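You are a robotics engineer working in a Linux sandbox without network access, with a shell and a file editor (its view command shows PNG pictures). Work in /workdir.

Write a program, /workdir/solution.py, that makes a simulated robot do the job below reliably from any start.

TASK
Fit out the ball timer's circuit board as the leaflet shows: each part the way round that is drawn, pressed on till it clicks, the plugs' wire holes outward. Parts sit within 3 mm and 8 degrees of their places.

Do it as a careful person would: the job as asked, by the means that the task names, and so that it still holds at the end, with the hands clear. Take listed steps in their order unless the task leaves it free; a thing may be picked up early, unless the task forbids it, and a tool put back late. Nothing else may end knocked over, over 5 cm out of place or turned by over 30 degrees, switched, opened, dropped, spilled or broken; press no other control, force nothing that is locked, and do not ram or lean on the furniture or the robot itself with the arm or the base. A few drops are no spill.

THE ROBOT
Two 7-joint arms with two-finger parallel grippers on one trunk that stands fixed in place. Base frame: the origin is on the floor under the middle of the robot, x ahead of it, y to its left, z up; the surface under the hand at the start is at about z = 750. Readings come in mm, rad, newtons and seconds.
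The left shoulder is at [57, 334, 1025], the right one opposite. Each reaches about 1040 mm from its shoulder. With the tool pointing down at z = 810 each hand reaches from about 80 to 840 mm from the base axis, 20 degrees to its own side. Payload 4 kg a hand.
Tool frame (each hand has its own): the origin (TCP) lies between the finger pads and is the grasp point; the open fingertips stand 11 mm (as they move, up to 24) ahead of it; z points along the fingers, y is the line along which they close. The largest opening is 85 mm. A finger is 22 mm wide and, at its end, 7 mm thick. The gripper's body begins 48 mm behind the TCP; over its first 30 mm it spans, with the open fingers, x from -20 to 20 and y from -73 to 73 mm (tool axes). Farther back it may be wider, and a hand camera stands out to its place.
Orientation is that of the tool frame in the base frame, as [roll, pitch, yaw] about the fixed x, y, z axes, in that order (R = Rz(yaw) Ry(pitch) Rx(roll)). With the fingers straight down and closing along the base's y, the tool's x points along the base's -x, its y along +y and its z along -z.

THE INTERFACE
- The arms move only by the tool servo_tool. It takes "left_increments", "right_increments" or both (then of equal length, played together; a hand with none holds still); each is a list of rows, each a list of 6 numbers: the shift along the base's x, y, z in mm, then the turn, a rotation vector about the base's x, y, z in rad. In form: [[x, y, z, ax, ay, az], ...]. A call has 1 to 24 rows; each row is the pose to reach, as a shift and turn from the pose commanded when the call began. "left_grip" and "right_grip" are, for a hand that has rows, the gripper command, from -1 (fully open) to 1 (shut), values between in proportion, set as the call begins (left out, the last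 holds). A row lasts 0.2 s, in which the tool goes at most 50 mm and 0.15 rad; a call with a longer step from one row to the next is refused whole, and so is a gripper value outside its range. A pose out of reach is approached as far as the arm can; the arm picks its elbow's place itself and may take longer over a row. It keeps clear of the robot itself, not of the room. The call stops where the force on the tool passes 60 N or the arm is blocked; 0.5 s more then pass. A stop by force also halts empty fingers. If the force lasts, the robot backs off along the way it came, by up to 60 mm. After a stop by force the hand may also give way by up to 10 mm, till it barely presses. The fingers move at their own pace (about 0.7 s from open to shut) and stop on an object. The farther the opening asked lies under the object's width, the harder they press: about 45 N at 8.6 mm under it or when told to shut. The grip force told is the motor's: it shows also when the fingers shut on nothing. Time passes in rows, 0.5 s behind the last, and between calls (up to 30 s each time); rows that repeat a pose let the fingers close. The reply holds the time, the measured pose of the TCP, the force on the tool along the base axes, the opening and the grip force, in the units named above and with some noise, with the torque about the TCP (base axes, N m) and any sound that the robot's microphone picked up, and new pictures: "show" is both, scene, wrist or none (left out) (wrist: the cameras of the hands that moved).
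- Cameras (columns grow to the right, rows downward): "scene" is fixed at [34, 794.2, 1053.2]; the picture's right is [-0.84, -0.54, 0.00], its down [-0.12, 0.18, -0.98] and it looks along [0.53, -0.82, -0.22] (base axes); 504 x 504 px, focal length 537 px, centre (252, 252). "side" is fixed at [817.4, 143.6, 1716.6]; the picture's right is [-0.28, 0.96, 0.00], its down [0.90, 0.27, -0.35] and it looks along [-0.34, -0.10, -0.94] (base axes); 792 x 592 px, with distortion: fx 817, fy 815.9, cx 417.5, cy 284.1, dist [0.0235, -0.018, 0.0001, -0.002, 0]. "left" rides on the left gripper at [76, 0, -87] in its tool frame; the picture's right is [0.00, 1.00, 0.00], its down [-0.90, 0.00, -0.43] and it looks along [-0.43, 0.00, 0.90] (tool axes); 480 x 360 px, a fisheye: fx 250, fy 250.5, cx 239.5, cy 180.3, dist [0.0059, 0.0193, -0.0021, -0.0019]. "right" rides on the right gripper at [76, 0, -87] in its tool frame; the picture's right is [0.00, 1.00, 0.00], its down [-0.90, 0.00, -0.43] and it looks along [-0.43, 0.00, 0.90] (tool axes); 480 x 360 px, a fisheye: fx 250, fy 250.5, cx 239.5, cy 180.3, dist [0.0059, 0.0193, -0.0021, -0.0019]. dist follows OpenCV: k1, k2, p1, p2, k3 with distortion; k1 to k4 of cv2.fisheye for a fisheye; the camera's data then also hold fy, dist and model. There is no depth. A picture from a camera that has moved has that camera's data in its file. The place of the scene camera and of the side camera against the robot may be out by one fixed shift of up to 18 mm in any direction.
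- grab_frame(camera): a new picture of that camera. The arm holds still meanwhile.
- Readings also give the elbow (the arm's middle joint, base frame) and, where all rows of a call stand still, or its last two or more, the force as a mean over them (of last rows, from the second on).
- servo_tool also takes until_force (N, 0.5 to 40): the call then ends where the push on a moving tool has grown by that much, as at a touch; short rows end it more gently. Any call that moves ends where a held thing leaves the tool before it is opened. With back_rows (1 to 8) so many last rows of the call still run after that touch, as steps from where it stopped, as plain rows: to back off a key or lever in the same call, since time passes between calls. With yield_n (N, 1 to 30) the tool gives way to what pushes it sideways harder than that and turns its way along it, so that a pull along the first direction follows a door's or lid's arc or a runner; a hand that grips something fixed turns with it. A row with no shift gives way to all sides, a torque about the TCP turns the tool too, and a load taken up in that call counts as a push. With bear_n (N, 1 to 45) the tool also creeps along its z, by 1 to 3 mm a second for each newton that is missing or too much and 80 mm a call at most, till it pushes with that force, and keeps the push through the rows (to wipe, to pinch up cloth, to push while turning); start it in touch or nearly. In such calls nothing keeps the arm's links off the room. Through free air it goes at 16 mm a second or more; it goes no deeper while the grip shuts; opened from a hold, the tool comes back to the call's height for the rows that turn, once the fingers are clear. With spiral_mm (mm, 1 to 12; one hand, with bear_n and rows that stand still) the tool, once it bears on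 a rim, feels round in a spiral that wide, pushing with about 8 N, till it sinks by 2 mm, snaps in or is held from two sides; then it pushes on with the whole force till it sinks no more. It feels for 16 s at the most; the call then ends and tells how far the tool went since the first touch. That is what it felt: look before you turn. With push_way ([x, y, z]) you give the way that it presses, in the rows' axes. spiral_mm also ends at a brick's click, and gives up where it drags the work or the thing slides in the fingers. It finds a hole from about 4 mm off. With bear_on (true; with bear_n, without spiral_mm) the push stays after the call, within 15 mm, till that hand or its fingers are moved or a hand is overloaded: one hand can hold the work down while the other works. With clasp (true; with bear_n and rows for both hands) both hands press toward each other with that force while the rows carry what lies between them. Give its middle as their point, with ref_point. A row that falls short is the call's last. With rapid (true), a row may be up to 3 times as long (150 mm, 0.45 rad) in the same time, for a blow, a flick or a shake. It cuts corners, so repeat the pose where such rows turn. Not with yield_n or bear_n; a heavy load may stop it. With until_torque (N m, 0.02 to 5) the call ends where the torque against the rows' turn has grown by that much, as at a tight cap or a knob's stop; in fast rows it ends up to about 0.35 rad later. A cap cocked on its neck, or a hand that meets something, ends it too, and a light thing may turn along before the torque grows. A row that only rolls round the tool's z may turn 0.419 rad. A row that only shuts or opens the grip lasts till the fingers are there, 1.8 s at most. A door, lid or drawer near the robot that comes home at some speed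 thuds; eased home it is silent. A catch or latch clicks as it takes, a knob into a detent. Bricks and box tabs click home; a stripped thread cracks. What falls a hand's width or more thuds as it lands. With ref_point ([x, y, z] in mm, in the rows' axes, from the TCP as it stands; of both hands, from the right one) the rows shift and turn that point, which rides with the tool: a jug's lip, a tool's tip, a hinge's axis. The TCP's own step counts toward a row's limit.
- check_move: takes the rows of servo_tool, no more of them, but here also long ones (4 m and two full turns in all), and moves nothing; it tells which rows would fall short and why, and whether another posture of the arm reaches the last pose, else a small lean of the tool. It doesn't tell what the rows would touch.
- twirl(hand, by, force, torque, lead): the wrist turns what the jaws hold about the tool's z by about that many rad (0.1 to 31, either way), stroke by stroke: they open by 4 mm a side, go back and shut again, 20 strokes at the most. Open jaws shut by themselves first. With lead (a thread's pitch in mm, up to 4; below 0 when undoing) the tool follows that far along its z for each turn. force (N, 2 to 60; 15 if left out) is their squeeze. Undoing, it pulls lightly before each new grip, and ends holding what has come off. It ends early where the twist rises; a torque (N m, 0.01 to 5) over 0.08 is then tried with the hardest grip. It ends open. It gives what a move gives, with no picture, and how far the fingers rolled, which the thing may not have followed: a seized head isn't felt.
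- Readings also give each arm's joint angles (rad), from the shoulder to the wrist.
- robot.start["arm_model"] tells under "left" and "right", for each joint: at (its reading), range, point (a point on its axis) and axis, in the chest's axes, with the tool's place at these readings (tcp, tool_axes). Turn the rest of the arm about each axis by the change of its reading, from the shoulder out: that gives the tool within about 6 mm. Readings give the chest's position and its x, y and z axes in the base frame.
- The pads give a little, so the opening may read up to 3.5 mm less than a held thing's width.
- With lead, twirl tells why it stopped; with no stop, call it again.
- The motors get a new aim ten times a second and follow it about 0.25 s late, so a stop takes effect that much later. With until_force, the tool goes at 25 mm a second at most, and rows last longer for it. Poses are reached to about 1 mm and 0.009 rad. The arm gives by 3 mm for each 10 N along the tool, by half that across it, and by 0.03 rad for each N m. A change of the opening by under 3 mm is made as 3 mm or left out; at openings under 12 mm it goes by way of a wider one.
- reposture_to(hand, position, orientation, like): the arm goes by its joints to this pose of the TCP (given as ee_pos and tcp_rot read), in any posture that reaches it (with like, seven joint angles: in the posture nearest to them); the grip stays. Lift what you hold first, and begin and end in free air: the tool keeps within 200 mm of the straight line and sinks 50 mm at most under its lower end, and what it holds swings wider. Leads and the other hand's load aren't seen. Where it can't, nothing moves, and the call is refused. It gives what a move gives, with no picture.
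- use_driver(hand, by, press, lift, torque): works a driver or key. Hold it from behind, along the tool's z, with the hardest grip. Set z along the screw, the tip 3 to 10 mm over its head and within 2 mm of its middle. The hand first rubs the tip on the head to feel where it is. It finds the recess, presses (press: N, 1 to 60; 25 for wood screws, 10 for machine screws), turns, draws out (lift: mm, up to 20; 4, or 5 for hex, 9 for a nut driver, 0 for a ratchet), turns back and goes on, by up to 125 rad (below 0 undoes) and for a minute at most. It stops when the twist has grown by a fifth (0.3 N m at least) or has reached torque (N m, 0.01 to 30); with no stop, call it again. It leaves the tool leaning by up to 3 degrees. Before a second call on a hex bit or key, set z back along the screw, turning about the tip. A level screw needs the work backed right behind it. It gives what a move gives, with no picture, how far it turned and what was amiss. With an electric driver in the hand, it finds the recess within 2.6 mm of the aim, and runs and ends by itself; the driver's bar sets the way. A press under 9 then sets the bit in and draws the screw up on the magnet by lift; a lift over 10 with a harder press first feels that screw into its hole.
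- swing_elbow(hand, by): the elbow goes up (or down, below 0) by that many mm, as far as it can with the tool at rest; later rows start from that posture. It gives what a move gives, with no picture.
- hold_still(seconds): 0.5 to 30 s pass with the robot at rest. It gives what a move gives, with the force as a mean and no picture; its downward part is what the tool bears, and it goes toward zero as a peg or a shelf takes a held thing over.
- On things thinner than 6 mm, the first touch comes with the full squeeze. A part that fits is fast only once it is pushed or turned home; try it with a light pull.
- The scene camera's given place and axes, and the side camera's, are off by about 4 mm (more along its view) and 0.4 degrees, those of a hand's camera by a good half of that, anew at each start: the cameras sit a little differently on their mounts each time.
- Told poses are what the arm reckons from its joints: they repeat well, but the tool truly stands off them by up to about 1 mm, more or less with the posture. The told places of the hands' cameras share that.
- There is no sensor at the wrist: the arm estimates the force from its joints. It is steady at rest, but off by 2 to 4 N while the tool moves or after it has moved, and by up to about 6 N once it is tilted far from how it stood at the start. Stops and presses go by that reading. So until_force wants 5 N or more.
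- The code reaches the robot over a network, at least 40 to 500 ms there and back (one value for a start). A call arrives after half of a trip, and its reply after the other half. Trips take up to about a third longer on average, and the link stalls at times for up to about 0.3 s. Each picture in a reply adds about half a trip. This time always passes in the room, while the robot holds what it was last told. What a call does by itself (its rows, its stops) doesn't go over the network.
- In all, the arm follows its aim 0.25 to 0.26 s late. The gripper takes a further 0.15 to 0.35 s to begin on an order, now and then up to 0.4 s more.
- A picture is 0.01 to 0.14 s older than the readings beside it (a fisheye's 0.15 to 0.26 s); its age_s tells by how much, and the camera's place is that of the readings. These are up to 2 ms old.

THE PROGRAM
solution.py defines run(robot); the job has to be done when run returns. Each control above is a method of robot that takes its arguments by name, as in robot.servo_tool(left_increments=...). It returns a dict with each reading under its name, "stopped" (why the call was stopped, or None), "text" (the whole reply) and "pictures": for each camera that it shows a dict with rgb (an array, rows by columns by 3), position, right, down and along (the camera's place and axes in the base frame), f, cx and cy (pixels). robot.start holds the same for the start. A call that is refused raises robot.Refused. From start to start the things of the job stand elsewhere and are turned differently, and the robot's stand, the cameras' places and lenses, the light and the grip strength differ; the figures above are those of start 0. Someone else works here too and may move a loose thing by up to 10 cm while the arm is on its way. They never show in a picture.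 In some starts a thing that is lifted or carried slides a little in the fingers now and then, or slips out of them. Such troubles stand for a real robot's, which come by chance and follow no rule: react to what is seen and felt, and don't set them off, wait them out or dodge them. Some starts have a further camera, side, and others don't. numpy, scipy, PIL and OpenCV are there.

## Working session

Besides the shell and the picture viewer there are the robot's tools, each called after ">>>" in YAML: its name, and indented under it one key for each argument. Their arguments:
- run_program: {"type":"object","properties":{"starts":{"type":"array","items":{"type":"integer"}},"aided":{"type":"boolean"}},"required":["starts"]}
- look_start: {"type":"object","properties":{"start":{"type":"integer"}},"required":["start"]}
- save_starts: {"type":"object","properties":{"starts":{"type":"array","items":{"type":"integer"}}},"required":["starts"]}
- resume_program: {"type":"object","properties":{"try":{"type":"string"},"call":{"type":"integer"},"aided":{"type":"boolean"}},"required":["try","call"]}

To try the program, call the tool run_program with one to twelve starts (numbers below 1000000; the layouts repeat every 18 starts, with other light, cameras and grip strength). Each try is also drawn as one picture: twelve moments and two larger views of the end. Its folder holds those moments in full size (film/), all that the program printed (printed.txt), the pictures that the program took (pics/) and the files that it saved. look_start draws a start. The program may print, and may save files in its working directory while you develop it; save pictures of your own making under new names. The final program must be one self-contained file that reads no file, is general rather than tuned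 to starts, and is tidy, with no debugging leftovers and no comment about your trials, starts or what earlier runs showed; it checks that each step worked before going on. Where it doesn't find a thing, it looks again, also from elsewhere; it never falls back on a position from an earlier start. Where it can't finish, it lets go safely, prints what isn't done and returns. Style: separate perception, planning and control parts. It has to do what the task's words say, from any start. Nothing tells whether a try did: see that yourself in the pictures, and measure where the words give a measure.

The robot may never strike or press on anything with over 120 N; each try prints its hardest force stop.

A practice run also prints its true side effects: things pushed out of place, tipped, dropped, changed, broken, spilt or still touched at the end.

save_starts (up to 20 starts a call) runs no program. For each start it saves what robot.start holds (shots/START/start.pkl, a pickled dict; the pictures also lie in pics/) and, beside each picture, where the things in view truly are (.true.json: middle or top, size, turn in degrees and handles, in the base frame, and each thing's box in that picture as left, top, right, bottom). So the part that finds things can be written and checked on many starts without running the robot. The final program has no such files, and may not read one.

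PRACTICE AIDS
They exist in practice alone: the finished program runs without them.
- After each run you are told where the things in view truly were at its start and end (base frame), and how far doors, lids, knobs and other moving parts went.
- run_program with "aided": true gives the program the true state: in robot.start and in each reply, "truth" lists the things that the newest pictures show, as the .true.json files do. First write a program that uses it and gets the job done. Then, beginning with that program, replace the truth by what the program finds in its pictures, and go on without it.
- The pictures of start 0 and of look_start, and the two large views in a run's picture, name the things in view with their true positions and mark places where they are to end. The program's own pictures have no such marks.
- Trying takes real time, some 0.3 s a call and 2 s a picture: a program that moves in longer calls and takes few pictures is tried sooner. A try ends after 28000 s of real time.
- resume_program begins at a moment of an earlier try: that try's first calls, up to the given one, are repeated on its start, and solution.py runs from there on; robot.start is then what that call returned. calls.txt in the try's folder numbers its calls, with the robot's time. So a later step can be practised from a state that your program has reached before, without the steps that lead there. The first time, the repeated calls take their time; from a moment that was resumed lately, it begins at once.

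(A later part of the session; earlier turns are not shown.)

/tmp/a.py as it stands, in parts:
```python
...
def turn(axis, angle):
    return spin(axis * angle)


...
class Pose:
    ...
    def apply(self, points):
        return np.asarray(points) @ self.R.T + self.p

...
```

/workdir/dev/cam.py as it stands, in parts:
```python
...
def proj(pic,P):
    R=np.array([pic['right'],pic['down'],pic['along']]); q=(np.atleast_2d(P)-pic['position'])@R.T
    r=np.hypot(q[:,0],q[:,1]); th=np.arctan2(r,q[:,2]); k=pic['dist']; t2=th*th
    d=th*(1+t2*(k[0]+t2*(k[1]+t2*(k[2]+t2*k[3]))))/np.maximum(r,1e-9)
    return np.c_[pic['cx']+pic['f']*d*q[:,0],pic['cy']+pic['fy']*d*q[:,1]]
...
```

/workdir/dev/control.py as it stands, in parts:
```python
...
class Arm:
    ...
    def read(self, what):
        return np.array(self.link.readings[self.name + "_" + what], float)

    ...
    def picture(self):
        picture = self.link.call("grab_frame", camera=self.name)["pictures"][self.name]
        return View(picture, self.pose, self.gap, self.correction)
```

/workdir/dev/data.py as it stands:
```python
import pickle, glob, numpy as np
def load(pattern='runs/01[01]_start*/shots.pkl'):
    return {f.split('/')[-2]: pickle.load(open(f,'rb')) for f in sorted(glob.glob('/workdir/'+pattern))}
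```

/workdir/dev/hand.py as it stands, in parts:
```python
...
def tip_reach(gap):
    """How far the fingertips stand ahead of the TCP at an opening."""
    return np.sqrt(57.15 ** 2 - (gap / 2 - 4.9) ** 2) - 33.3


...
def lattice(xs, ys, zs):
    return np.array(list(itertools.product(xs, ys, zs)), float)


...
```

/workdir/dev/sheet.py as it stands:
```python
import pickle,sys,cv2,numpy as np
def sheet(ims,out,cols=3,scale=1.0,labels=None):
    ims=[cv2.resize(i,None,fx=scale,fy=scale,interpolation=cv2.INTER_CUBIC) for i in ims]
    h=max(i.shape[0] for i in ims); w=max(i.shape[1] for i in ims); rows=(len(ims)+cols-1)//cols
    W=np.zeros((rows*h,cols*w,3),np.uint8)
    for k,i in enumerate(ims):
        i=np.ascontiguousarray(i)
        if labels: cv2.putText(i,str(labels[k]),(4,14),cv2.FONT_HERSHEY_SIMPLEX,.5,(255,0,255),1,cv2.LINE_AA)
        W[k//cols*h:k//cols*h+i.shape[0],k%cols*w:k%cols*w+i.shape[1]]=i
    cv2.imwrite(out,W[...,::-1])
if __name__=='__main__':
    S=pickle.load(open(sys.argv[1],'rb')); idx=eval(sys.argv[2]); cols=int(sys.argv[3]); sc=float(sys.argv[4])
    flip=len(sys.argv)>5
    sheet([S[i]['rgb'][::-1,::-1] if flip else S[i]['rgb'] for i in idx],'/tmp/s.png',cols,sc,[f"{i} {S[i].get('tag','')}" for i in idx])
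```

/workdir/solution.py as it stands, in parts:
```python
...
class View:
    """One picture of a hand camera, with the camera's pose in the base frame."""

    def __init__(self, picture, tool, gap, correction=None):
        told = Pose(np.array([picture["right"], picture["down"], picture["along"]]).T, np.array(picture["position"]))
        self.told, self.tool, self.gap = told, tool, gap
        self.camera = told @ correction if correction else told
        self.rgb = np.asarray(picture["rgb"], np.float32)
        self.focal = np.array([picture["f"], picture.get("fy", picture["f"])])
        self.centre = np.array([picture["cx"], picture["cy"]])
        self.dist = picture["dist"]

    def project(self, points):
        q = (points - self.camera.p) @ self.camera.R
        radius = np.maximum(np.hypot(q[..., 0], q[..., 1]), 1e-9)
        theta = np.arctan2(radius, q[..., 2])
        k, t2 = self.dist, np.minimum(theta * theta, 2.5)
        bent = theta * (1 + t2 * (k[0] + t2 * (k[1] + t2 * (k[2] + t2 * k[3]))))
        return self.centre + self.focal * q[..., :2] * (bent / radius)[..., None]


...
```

View /tmp/s1.png

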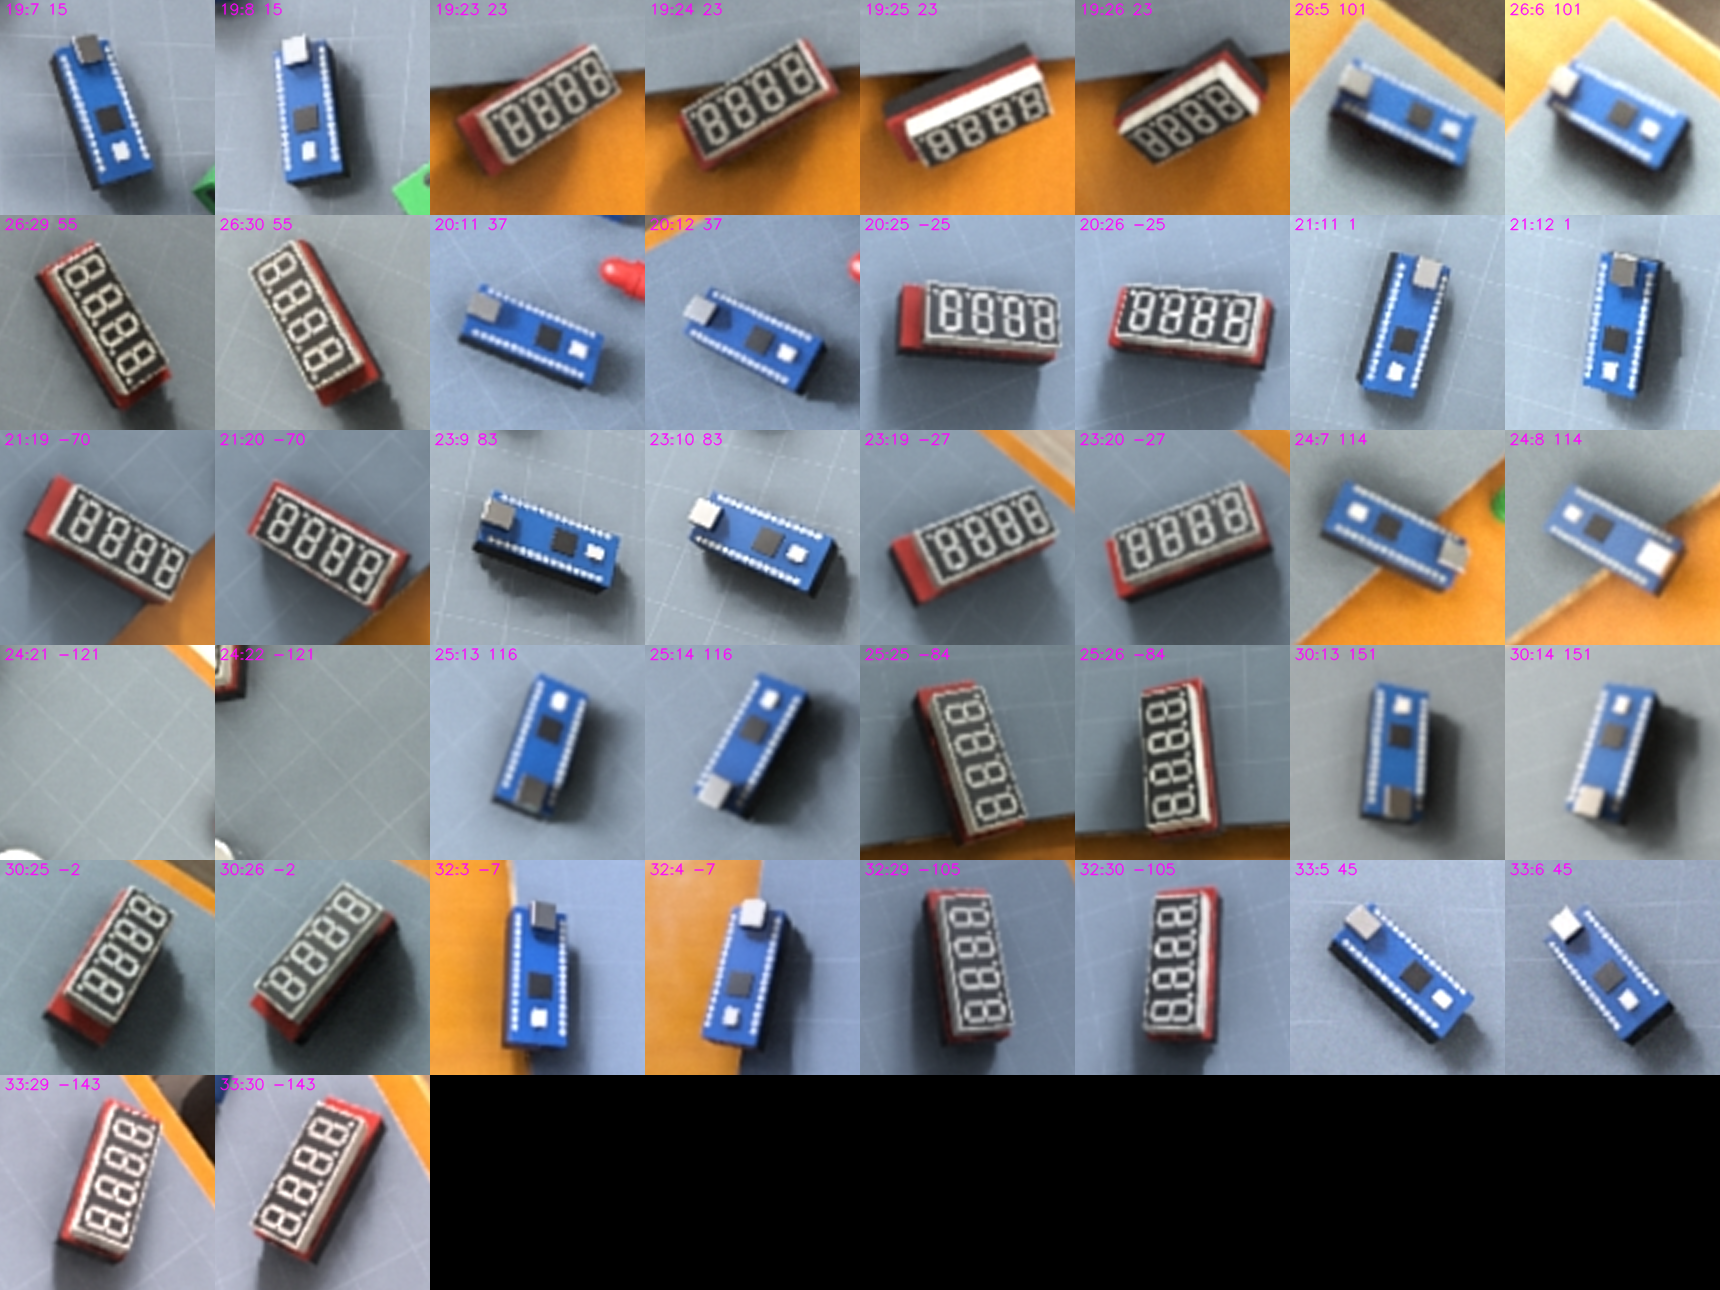

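View /tmp/s2.png

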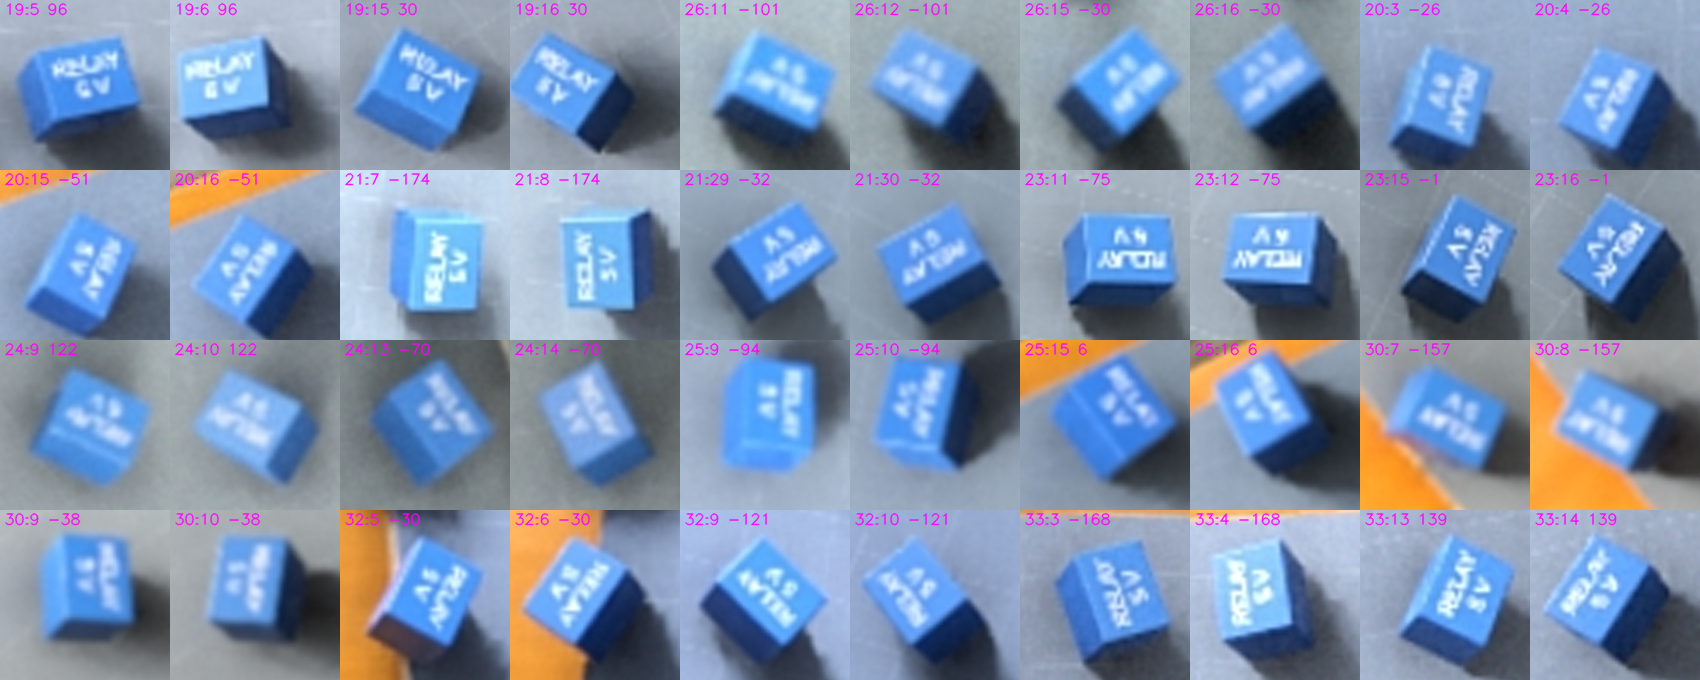

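```bash
cd /workdir; cat dev/fitboard.py; python3 - <<'E'
import sys; sys.path.insert(0,'/workdir/dev')
from cam import *; from data import *
D=load(); ims=[]
for r in ('010_start19','010_start26','011_start20','011_start24'):
    S=D[r]
    for i in (1,12):
        s=S[i]; ims.append(s['rgb'][190:360,60:420])
sheet(ims,'/tmp/s.png',2,2.4)
E
```

```text
from dev.cam import *
from scipy.optimize import least_squares
from scipy.spatial.transform import Rotation as Rot
from scipy.ndimage import map_coordinates
S=pickle.load(open('runs/003_start0/shots.pkl','rb'))[7:]
# name: x,y,hx,hy (hy None => circle)
SO=dict(disp=(36,52,12,27),ctrl=(-2,52,11,24.5),red=(36,-2,8.5,None),green=(0,-2,8.5,None),feed=(36,-40.3,9.6,11.4),lift=(0,-40.3,9.6,11.4),ga=(30.3,-78.8,9.8,9.4),gb=(-12,-78.8,9.8,9.4),yel=(-37,70.5,8,8),wh=(-37,36,8,8),speed=(-37,-2,10,None),buzz=(-37,-42.5,10,None))
G=np.array([[a,b,c,d or c] for a,b,c,d in SO.values()]); circ=[v[3] is None for v in SO.values()]
I=[];U=[];N=[]
for i in range(12):
    if circ[i]:
        for a in np.linspace(0,2*np.pi,32,endpoint=False): I.append(i);U.append((np.cos(a),np.sin(a)));N.append(U[-1])
    else:
        for s in (-1,1):
            for t in np.linspace(-.8,.8,int(G[i,3])): I.append(i);U.append((s,t));N.append((s,0))
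            for t in np.linspace(-.8,.8,int(G[i,2])): I.append(i);U.append((t,s));N.append((0,s))
I=np.array(I);U=np.array(U);N=np.c_[np.array(N),np.zeros(len(N))]; circ=np.array(circ)
def cam(p,he,dp):
    R=np.array([p['right'],p['down'],p['along']]); q=dict(p)
    q['position']=p['position']+R.T@he[:3]+dp; R=Rot.from_rotvec(he[3:]/100).as_matrix()@R; q['right'],q['down'],q['along']=R; return q
def pts(x):
    g=x[7:55].reshape(12,4).copy(); g[circ,3]=g[circ,2]
    return np.c_[640+g[I,0]+g[I,2]*U[:,0],60+g[I,1]+g[I,3]*U[:,1],np.full(len(I),x[6])]
x=np.r_[np.zeros(6),772,(G+[2,2,0,0]).ravel(),np.zeros(3*len(S))]
W=[p['rgb'].min(2).astype(float) for p in S]
for it,rng in enumerate([3,2.5,2,1.5,1.5,1.5]):
    obs=[]; P=pts(x)
    for k,p in enumerate(S):
        c=cam(p,x[:6],x[55+3*k:58+3*k]); uv=proj(c,P); T=np.c_[-N[:,1],N[:,0],N[:,2]]
        t=proj(c,P+.1*T)-uv; n=np.c_[t[:,1],-t[:,0]]; n/=np.linalg.norm(n,axis=1)[:,None]
        s=np.arange(-rng*2-1.5,rng*2+1.6,.25); q=uv[:,None]+s[None,:,None]*n[:,None]
        pr=map_coordinates(W[k],[q[...,1],q[...,0]],order=3,mode='nearest'); rid=pr[:,6:-6]-np.maximum(pr[:,:-12],pr[:,12:])
        rid2=pr[:,6:-6]-(pr[:,:-12]+pr[:,12:])/2
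        j=rid2.argmax(1); v=c['position']-P; v/=np.linalg.norm(v,axis=1)[:,None]
        ok=(rid[np.arange(len(j)),j]>25)&(uv[:,1]<215+0*uv[:,0])&(uv[:,0]>20)&(uv[:,0]<460)&(uv[:,1]>5)&((v*N).sum(1)/v[:,2]>-.25)
        obs.append((ok,uv+s[6:-6][j,None]*n,n))
    def res(x):
        P=pts(x); r=[]
        for k,p in enumerate(S):
            ok,m,n=obs[k]; r.append(((proj(cam(p,x[:6],x[55+3*k:58+3*k]),P[ok])-m[ok])*n[ok]).sum(1))
        return np.concatenate(r+[x[:3]/2,x[3:6]/.4,x[55:]/.3,(x[7:55].reshape(12,4)[:,2:]-G[:,2:]).ravel()*.1])
    o=least_squares(res,x,loss='soft_l1',f_scale=.3); x=o.x
    print(len(o.fun),np.median(abs(o.fun)),x[:7])
for n,g in zip(SO,x[7:55].reshape(12,4)): print(n,g)
print(x[55:].reshape(-1,3))
pickle.dump([cam(p,x[:6],x[55+3*k:58+3*k]) for k,p in enumerate(S)],open('/tmp/boardviews.pkl','wb'))
```

View /tmp/s.png

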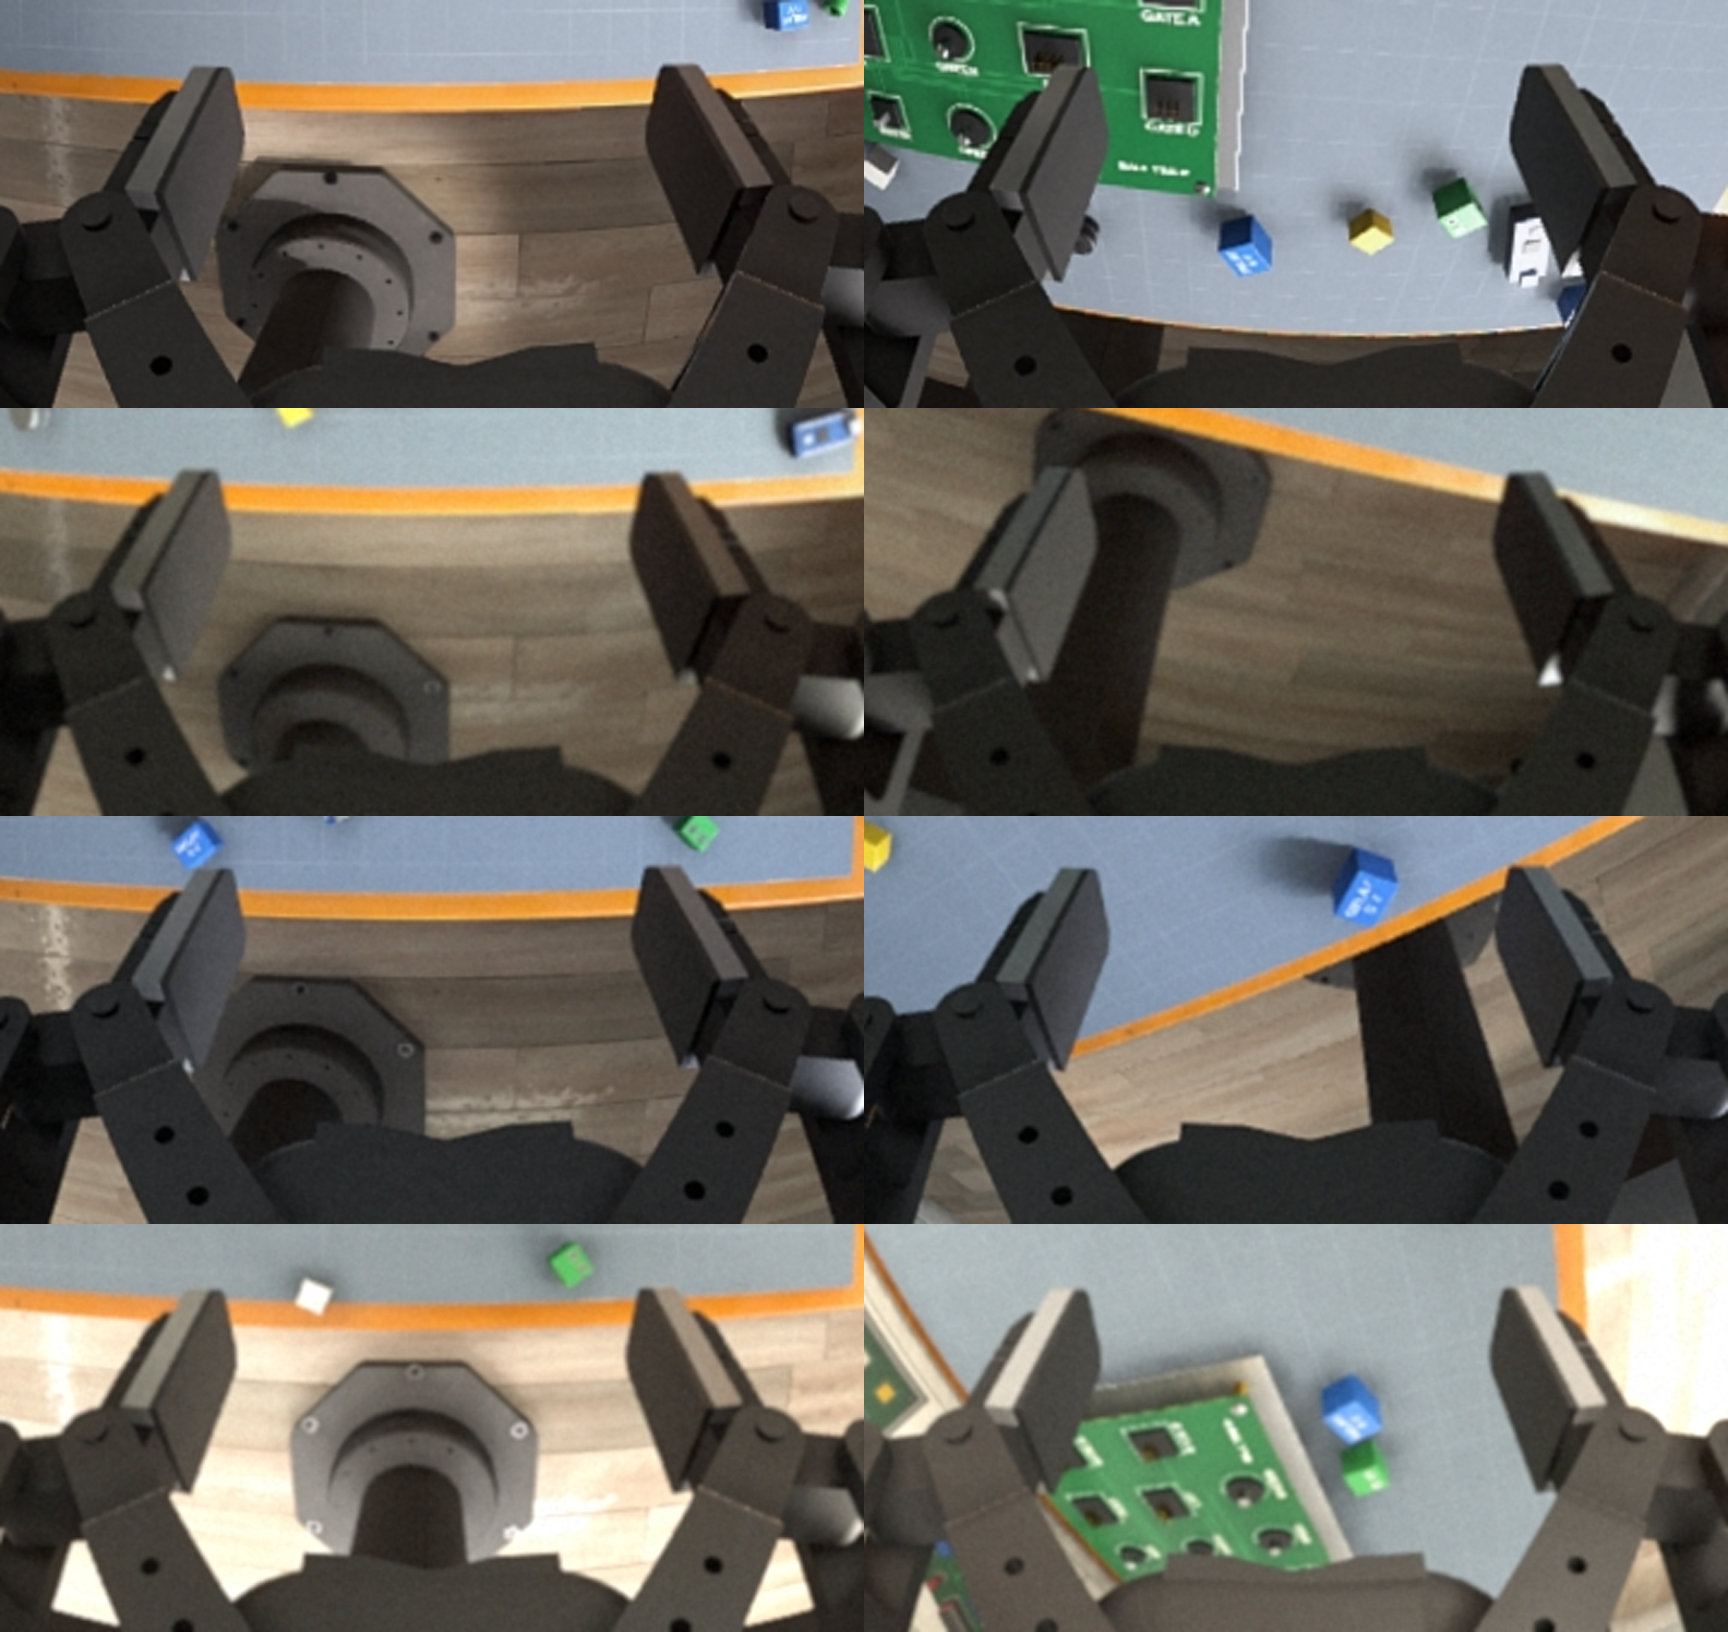

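```bash
cd /workdir; python3 -c "import matplotlib" ; cat > /tmp/col.py <<'E'
import sys; sys.path.insert(0,'/workdir/dev')
from cam import *; from data import *
D=load()
def samp(s,P):
    uv=proj(s,P); ok=(uv[:,0]>10)&(uv[:,0]<470)&(uv[:,1]>3)&(uv[:,1]<212)
    uv=uv[ok].round().astype(int); return s['rgb'][uv[:,1],uv[:,0]].astype(float)
rng=np.random.default_rng(0); C={}
for r,S in D.items():
    B=np.array([t for s in S for t in s['truth'] if t['name']=='timer circuit board'][0]['centre'])
    g=np.c_[rng.uniform(-170,70,3000),rng.uniform(-335,335,3000),np.zeros(3000)]; g=g[(abs(g[:,0])>70)|(abs(g[:,1])>110)]+[B[0],B[1],757]
    t=np.c_[rng.uniform(-170,70,1000),rng.uniform(350,420,1000)*rng.choice([-1,1],1000),np.zeros(1000)]+[B[0],B[1],750]
    for s in S:
        m=samp(s,g)
        if len(m)<20: print('few',r,s['tag']); continue
        mat=np.median(m,0)
        C.setdefault('mat',[]).append(m[::10]/mat); C.setdefault('table',[]).append(samp(s,t)[::4]/mat)
        C.setdefault('pcb',[]).append(samp(s,np.c_[rng.uniform(-22,-15,10),rng.uniform(-80,80,10),np.zeros(10)]+[B[0],B[1],774])/mat)
        for x in s['truth']:
            if 'size' in x and max(x['size'])<22 and x['name'].split()[-1] in('relay','lamp','buzzer','knob','cap','plug'):
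                c=np.array(x['centre'],float)
                if np.linalg.norm(c-s['position'])<230: C.setdefault(x['name'],[]).append(samp(s,c+rng.uniform(-2.5,2.5,(12,3)))/mat)
cols={'mat':(128,128,128),'table':(255,140,0),'pcb':(0,90,60),'relay':(0,0,255),'red lamp':(255,0,0),'green lamp':(0,200,0),'terminal plug':(120,255,160),'yellow button cap':(230,230,0),'white button cap':(255,0,255),'speed knob':(0,200,200),'buzzer':(0,0,0)}
W=np.full((800,1600,3),255,np.uint8)
for k,c in cols.items():
    v=np.vstack(C[k]); L=np.log(v+.1); a=L[:,0]-L[:,1]; b=L[:,2]-L[:,1]; l=np.log(v.max(1)+.1)
    print(k,len(v),[np.percentile(x,[2,10,50,90,98]).round(2).tolist() for x in (a,b,l)])
    for x,y,z in list(zip(a,b,l))[::max(1,len(a)//1500)]:
        cv2.circle(W,(int(400+x*220),int(330-y*220)),1,c,-1); cv2.circle(W,(int(900+np.hypot(x,y)*350),int(330-z*220)),1,c,-1)
for v in np.arange(-1.5,1.6,.5):
    cv2.line(W,(int(400+v*220),0),(int(400+v*220),800),(220,220,220)); cv2.line(W,(0,int(330-v*220)),(1600,int(330-v*220)),(220,220,220))
    if v>=0: cv2.line(W,(int(900+v*350),0),(int(900+v*350),800),(220,220,220))
cv2.imwrite('/tmp/s.png',W[...,::-1])
E
python3 /tmp/col.py
```

```text
mat 25080 [[-0.12, -0.01, 0.0, 0.01, 0.06], [-0.09, -0.01, 0.0, 0.01, 0.03], [-0.53, -0.08, 0.1, 0.22, 0.39]]
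table 21107 [[0.1, 0.24, 0.48, 0.55, 0.57], [-1.22, -1.11, -0.86, -0.53, -0.16], [0.0, 0.34, 0.48, 0.58, 0.71]]
pcb 1065 [[-0.92, -0.87, -0.75, -0.24, -0.02], [-0.57, -0.55, -0.51, -0.29, -0.18], [-0.61, -0.34, -0.12, 0.11, 0.35]]
relay 1481 [[-0.58, -0.49, -0.26, -0.09, -0.04], [-0.05, 0.05, 0.22, 0.37, 0.43], [-0.35, 0.19, 0.33, 0.45, 0.5]]
red lamp 720 [[0.17, 0.52, 1.04, 1.21, 1.31], [-0.2, -0.16, -0.13, -0.08, -0.0], [-0.06, 0.1, 0.39, 0.6, 0.67]]
green lamp 637 [[-0.89, -0.78, -0.56, -0.24, -0.09], [-0.82, -0.75, -0.62, -0.32, -0.18], [-0.77, -0.5, 0.22, 0.45, 0.5]]
terminal plug 1248 [[-0.71, -0.67, -0.49, -0.11, 0.05], [-0.66, -0.62, -0.52, -0.25, -0.11], [-0.59, -0.05, 0.29, 0.38, 0.45]]
yellow button cap 720 [[0.05, 0.06, 0.11, 0.22, 0.24], [-1.34, -1.14, -0.79, -0.51, -0.33], [-0.45, 0.39, 0.5, 0.65, 0.69]]
white button cap 603 [[0.05, 0.06, 0.1, 0.12, 0.13], [-0.14, -0.13, -0.09, -0.05, -0.01], [-0.13, 0.39, 0.63, 0.7, 0.73]]
speed knob 729 [[0.02, 0.06, 0.09, 0.11, 0.11], [-0.12, -0.11, -0.09, -0.02, -0.01], [-0.14, 0.03, 0.37, 0.57, 0.66]]
buzzer 747 [[0.03, 0.05, 0.07, 0.09, 0.12], [-0.09, -0.08, -0.06, -0.04, -0.01], [-1.98, -0.91, -0.55, -0.27, -0.15]]Traceback (most recent call last):
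  File "<string>", line 1, in <module>
    import matplotlib
ModuleNotFoundError: No module named 'matplotlib'
```

View /tmp/s.png

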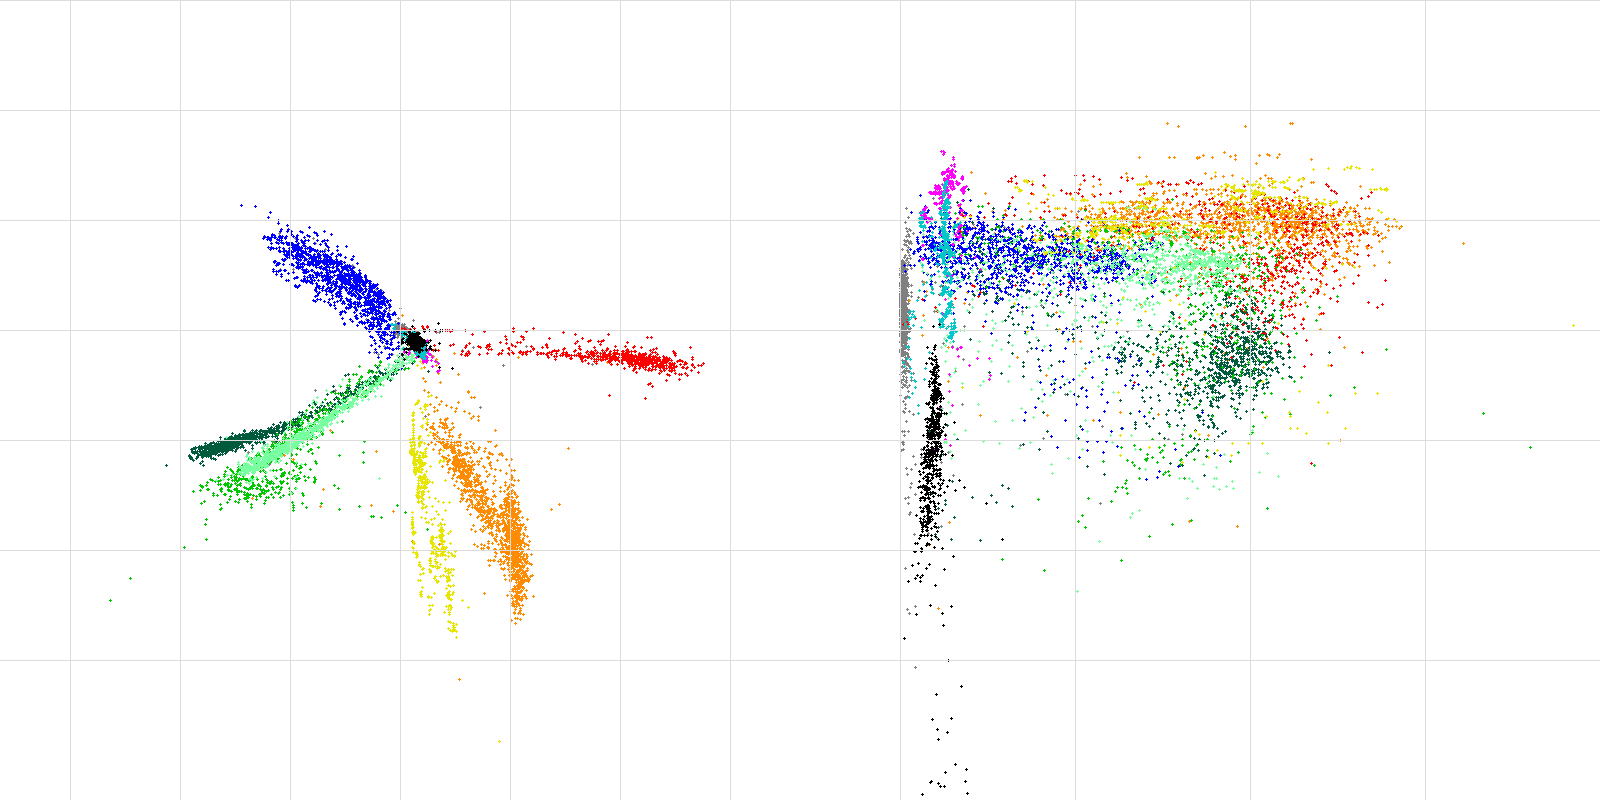

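```bash
cd /workdir; cat > dev/parts.py <<'E'
def oblong(length, width, x=0.0, y=0.0):
    return np.array([[-1, -1], [1, -1], [1, 1], [-1, 1]]) * [length / 2, width / 2] + [x, y]


def circle(radius, x=0.0, y=0.0, corners=20):
    angles = np.linspace(0, 2 * np.pi, corners, endpoint=False)
    return radius * np.c_[np.cos(angles), np.sin(angles)] + [x, y]


def raised(outline, z):
    return np.c_[outline, np.full(len(outline), float(z))]


def solid(colour, *levels, top=None):
    """The faces of a convex body through outlines at rising heights, each as (corners, colour)."""
    rings = [raised(outline, z) for outline, z in levels]
    walls = [np.array([low[k - 1], low[k], high[k], high[k - 1]])
             for low, high in zip(rings, rings[1:]) for k in range(len(low))]
    return [(corners, colour) for corners in [rings[0][::-1], *walls]] + [(rings[-1], top or colour)]


def prism(colour, outline, low, high):
    return solid(colour, (outline, low), (outline, high))


def lathe(colour, *levels, top=None):
    return solid(colour, *[(circle(radius), z) for radius, z in levels], top=top)


def on_top(colour, z, *outlines):
    return [(raised(outline, z), colour) for outline in outlines]


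def beneath(colour, outline):
    return [(raised(outline, 0)[::-1], colour)]


def on_end(colour, x, *outlines):
    return [(np.roll(raised(outline, x), 1, axis=1), colour) for outline in outlines]


def digit(x):
    return [oblong(5, 1, x, y) for y in (-5.2, 0, 5.2)] + [oblong(1, 10, x + side) for side in (-2.8, 2.8)] + [
        oblong(1.2, 1.2, x + 4.6, -5.6)]


QUARTER = np.pi / 2
UPRIGHT, UPSIDE_DOWN = np.eye(3), turn(X, np.pi)
ON_SIDES = [turn(X, QUARTER), turn(X, -QUARTER)]
ON_ENDS = [turn(Y, QUARTER), turn(Y, -QUARTER)]


class Kind:
    """One sort of part: its shape about the middle of its box, and how it may lie, be held and be seated."""

    def __init__(self, name, colour, solids, rests, ways=1, shoulder=None):
        self.name, self.colour, self.rests, self.ways = name, colour, rests, ways
        self.round = ways > 4
        corners = np.vstack([corners for faces in solids for corners, _ in faces])
        self.size = np.ptp(corners, axis=0)
        middle = Z * self.size[2] / 2
        self.hull = corners[ConvexHull(corners).vertices] - middle
        self.radius = np.linalg.norm(self.hull, axis=1).max()
        self.faces = [(corners - middle, colour, layer) for layer, faces in enumerate(solids) for corners, colour in faces]
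        across = [0] if self.round else (-5, -2.5, 0, 2.5, 5)
        self.core = lattice(across, across, np.linspace(1, (shoulder or self.size[2]) - 1, 9)) - middle

    def drop(self, rot):
        """How far the part reaches below its middle in an orientation."""
        return -(self.hull @ rot[2]).min()


def lamp(colour):
    body = lathe(colour, (6.5, 0), (6.5, 9)) + beneath("shade", circle(3))
    dome = lathe(colour, (5, 9), (5, 15), (4.6, 17), (3.4, 18.7), (1, 20))
    return Kind(colour + " lamp", colour, [body, dome], [UPRIGHT, turn(Y, np.radians(104))], ways=24, shoulder=10)


def cap(colour):
    body = prism(colour, oblong(13, 13), 0, 11) + beneath("shade", oblong(5, 5))
    return Kind(colour + " button cap", colour, [body], [UPRIGHT, UPSIDE_DOWN, ON_ENDS[0]], ways=4)


DISPLAY = Kind("display", "red", [
    prism("black", oblong(50, 20), 0, 8.4) + beneath("shade", oblong(12, 4)),
    prism("red", oblong(50, 20), 8.4, 10),
    prism("white", oblong(44, 17, -2), 10, 17) + on_top("black", 17, oblong(42.6, 15.6, -2))
    + on_top("white", 17, *[bar for x in (-18, -7.7, 2.7, 13) for bar in digit(x)]),
], [UPRIGHT, UPSIDE_DOWN, *ON_SIDES], shoulder=10)
CONTROLLER = Kind("controller", "blue", [
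    prism("black", oblong(45, 18), 0, 8.4) + beneath("shade", oblong(12, 4)),
    prism("blue", oblong(45, 18), 8.4, 10) + on_top("white", 10, oblong(38, 1.4, 0, -7.5), oblong(38, 1.4, 0, 7.5)),
    prism("black", oblong(7, 7, 4), 10, 11),
    prism("white", oblong(4.5, 4, 14.5), 10, 12),
    prism("metal", oblong(8, 8, -18.5), 10, 14),
], [UPRIGHT, turn(Y, np.radians(176)), *ON_SIDES], shoulder=10)
RELAY = Kind("relay", "blue", [
    prism("blue", oblong(19, 15), 0, 16) + beneath("shade", oblong(10, 4))
    + on_top("white", 16, oblong(14, 3, 0, 3), oblong(6.5, 2.6, 0, -2.7)),
], [UPRIGHT, UPSIDE_DOWN, *ON_SIDES, *ON_ENDS])
PLUG = Kind("terminal plug", "green", [
    prism("green", oblong(15, 16), 0, 15) + beneath("shade", oblong(4, 9))
    + on_top("metal", 15, circle(2.3, -3, -3.8), circle(2.3, -3, 3.8))
    + on_end("shade", 7.5, oblong(5, 6, -3.8, 8), oblong(5, 6, 3.8, 8)),
], [UPRIGHT, UPSIDE_DOWN, *ON_SIDES, *ON_ENDS])
KNOB = Kind("speed knob", "white", [
    lathe("mirror", (10, 0), (10, 16), (9, 17), top="white") + beneath("white", circle(9.5)) + beneath("shade", circle(3)),
], [UPRIGHT, UPSIDE_DOWN, ON_ENDS[0]], ways=24)
BUZZER = Kind("buzzer", "black", [
    lathe("black", (8, 0), (8, 11), (7.4, 12)) + beneath("shade", circle(3)) + on_top("shade", 12, circle(5))
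    + on_top("black", 12, circle(4.4)),
], [UPRIGHT, UPSIDE_DOWN, ON_ENDS[0]], ways=24)
RED_LAMP, GREEN_LAMP, YELLOW_CAP, WHITE_CAP = lamp("red"), lamp("green"), cap("yellow"), cap("white")


@dataclass(frozen=True, eq=False)
class Socket:
    """A place on the board, in its frame: x to the right and y up as the leaflet draws it, z from the PCB's top."""

    label: str
    kind: Kind
    x: float
    y: float
    outline: np.ndarray


SOCKETS = [
    Socket("DISPLAY", DISPLAY, -52, 36, oblong(53.8, 24)),
    Socket("CONTROLLER", CONTROLLER, -52, -2, oblong(48, 21.2)),
    Socket("FEED", RELAY, 40, 36, oblong(22.5, 19.1)),
    Socket("LIFT", RELAY, 40, 0, oblong(22.5, 19.1)),
    Socket("RED", RED_LAMP, 2, 36, circle(8.3)),
    Socket("GREEN", GREEN_LAMP, 2, 0, circle(8.3)),
    Socket("SPEED", KNOB, 2, -37, circle(9.8)),
    Socket("BUZZER", BUZZER, 42, -37, circle(9.8)),
    Socket("YELLOW", YELLOW_CAP, -70, -37, oblong(15.7, 15.7)),
    Socket("WHITE", WHITE_CAP, -36, -37, oblong(15.7, 15.7)),
    Socket("GATE A", PLUG, 78, 30, oblong(18.6, 19.6)),
    Socket("GATE B", PLUG, 78, -12, oblong(18.6, 19.6)),
]
PCB = oblong(186, 112)
MAT = oblong(680, 250)
PCB_OVER_MAT, MAT_OVER_TABLE, SEAT_HEIGHT, PIN_HEIGHT = 16.7, 7.0, 3.2, 9.3


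@dataclass(eq=False)
class Part:
    kind: Kind
    pose: Pose
    quality: float = 1.0
    doubt: float = 0.0


E
cat > dev/camera.py <<'E'
def ramp(value, low, high):
    return np.clip((value - low) / (high - low), 0, 1)


def sample(image, pixels, method=cv2.INTER_LINEAR):
    return cv2.remap(image, pixels.astype(np.float32), None, method)


class View:
    """One picture of a hand camera, with the camera's pose in the base frame."""

    def __init__(self, picture, tool, gap, correction=None):
        told = Pose(np.array([picture["right"], picture["down"], picture["along"]]).T, np.array(picture["position"]))
        self.told, self.tool, self.gap = told, tool, gap
        self.camera = told @ correction if correction else told
        self.rgb = np.asarray(picture["rgb"], np.float32)
        self.focal = np.array([picture["f"], picture.get("fy", picture["f"])])
        self.centre = np.array([picture["cx"], picture["cy"]])
        self.dist = picture["dist"]
        self.clear = self.beside_hand()
        self.grey = np.median(self.rgb[self.clear > 0], axis=0)

    def project(self, points):
        q = (points - self.camera.p) @ self.camera.R
        radius = np.maximum(np.hypot(q[..., 0], q[..., 1]), 1e-9)
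        theta = np.arctan2(radius, q[..., 2])
        k, t2 = self.dist, np.minimum(theta * theta, 2.5)
        bent = theta * (1 + t2 * (k[0] + t2 * (k[1] + t2 * (k[2] + t2 * k[3]))))
        return self.centre + self.focal * q[..., :2] * (bent / radius)[..., None]

    def beside_hand(self):
        """1 where the picture shows the room, 0 where the gripper or the lens's rim hides it."""
        clear = np.zeros(self.rgb.shape[:2], np.float32)
        cv2.circle(clear, tuple(self.centre.astype(int).tolist()), 275, 1, -1)
        clear[:2], clear[:, :2], clear[:, -2:] = 0, 0, 0
        for piece in hand_pieces(self.gap):
            outline = cv2.convexHull(np.round(self.project(self.tool.apply(piece))).astype(np.int32))
            cv2.fillConvexPoly(clear, outline, 0)
        return cv2.erode(clear, np.ones((3, 3)))

    def sees(self, points):
        return sample(self.clear, self.project(np.atleast_2d(points))[None])[0] > 0.99

    def balance(self, points):
        """Takes the colour at these points of the mat as the picture's measure of light."""
        seen = self.sees(points)
        if seen.sum() > 20:
            self.grey = np.median(sample(self.rgb, self.project(points[seen])[None])[0], axis=0)


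HUES = {"blue": (142, 28), "green": (218, 24), "yellow": (273, 11), "orange": (300, 14), "red": (355, 24)}


def colour_maps(rgb, grey):
    """How well each pixel fits each colour, from 0 to 1, and the picture as brightness and two tints."""
    light = np.log(np.maximum(rgb, 0) / grey + 0.1)
    level = light.max(axis=-1)
    a, b = light[..., 0] - light[..., 1] - 0.08, light[..., 2] - light[..., 1] + 0.07
    strength, hue = np.hypot(a, b), np.degrees(np.arctan2(b, a))
    maps = {name: ramp(strength, 0.15, 0.3) * ramp(np.abs((hue - middle + 180) % 360 - 180), 1.4 * width, 0.8 * width)
            for name, (middle, width) in HUES.items()}
    maps["metal"] = np.maximum(ramp(strength, 0.1, 0.055), ramp(rgb.min(axis=-1), 235, 250))
    maps["white"] = maps["metal"] * ramp(level, -0.4, 0.1)
    maps["black"] = np.maximum(maps["metal"] * ramp(level, 0.05, -0.25), ramp(level, -0.7, -1.1))
    maps["mat"] = ramp(np.hypot(a + 0.08, b - 0.07), 0.09, 0.04)
    return maps, np.dstack([light.mean(axis=-1), 1.2 * a, 1.2 * b])


def edge_maps(image, blur):
    """The strength of the edges, and their direction as the cosine and sine of twice its angle."""
    smooth = cv2.GaussianBlur(image, (0, 0), blur)
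    dx, dy = (cv2.Sobel(smooth, -1, *order, scale=1 / 8) for order in ((1, 0), (0, 1)))
    cosine, sine = (dx * dx - dy * dy).sum(axis=-1), 2 * (dx * dy).sum(axis=-1)
    square = np.sqrt(cosine * cosine + sine * sine) + 1e-9
    return np.sqrt(square), cosine / square, sine / square


E
cat >> dev/hand.py <<'E'
def hand_pieces(gap):
    """Convex pieces of the gripper that hide the room from its camera, in the tool frame."""
    tip, inner = tip_reach(gap), gap / 2
    pad = lattice((-11, 11), (inner, inner + 7), (tip, tip - 38))
    back = lattice((-9, 9), (inner + 7, inner + 14), (tip - 6, tip - 38))
    link = np.vstack([lattice((-19, 19), (inner + 2, inner + 32), (tip - 34, tip - 50)), lattice((-19, 19), (6, 74), [-76])])
    palm = lattice((-37, 0, 37), (-40, 0, 40), (-68, -100))
    return [palm] + [piece * [1, side, 1] for piece in (pad, back, link) for side in (1, -1)]


E
cat > dev/lib.py <<'E'
"""dev: load the modules as one namespace"""
import sys, pickle, time, glob
import numpy as np
np.set_printoptions(suppress=True, precision=2, linewidth=170)
sys.path.insert(0, '/workdir/dev')
import os
for _m in 'geom hand kin parts camera outline match bench plan control'.split():
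    _f = f'/workdir/dev/{_m}.py'
    if os.path.exists(_f): exec(compile(open(_f).read(), _f, 'exec'))
from sheet import sheet
from data import load
def view_of(s, correction=None):
    r, h = s['read'], s['hand']
    return View(s, Pose(Rotation.from_euler('xyz', r[h + '_tcp_rot']).as_matrix(), np.array(r[h + '_ee_pos'])), r[h + '_finger_gap'], correction)
def true_board(S):
    c = [t for s in S for t in s['truth'] if t['name'] == 'timer circuit board'][0]['centre']
    return Pose(turn(Z, -np.pi / 2), np.array([c[0], c[1], 773.7]))
E
python3 - <<'E'
exec(open('dev/lib.py').read())
D=load(); ims=[]
S=D['010_start19']+pickle.load(open('runs/006_start0/shots.pkl','rb'))
print([(i,s.get('tag')) for i,s in enumerate(S)][31:], S[-1].keys())
for s in S[12:14]:
    v=view_of(s); im=s['rgb'].copy(); e=cv2.Canny((v.clear*255).astype(np.uint8),10,100); im[e>0]=(255,0,255); ims.append(im)
sheet(ims,'/tmp/s.png',2,1.8)
E
```

```text
[(31, 'in'), (32, 'in'), (33, 'in'), (34, 'after')] dict_keys(['position', 'right', 'down', 'along', 'f', 'cx', 'cy', 'fy', 'dist', 'model', 'age_s', 'rgb', 'tag', 'hand', 'truth', 'read'])
```

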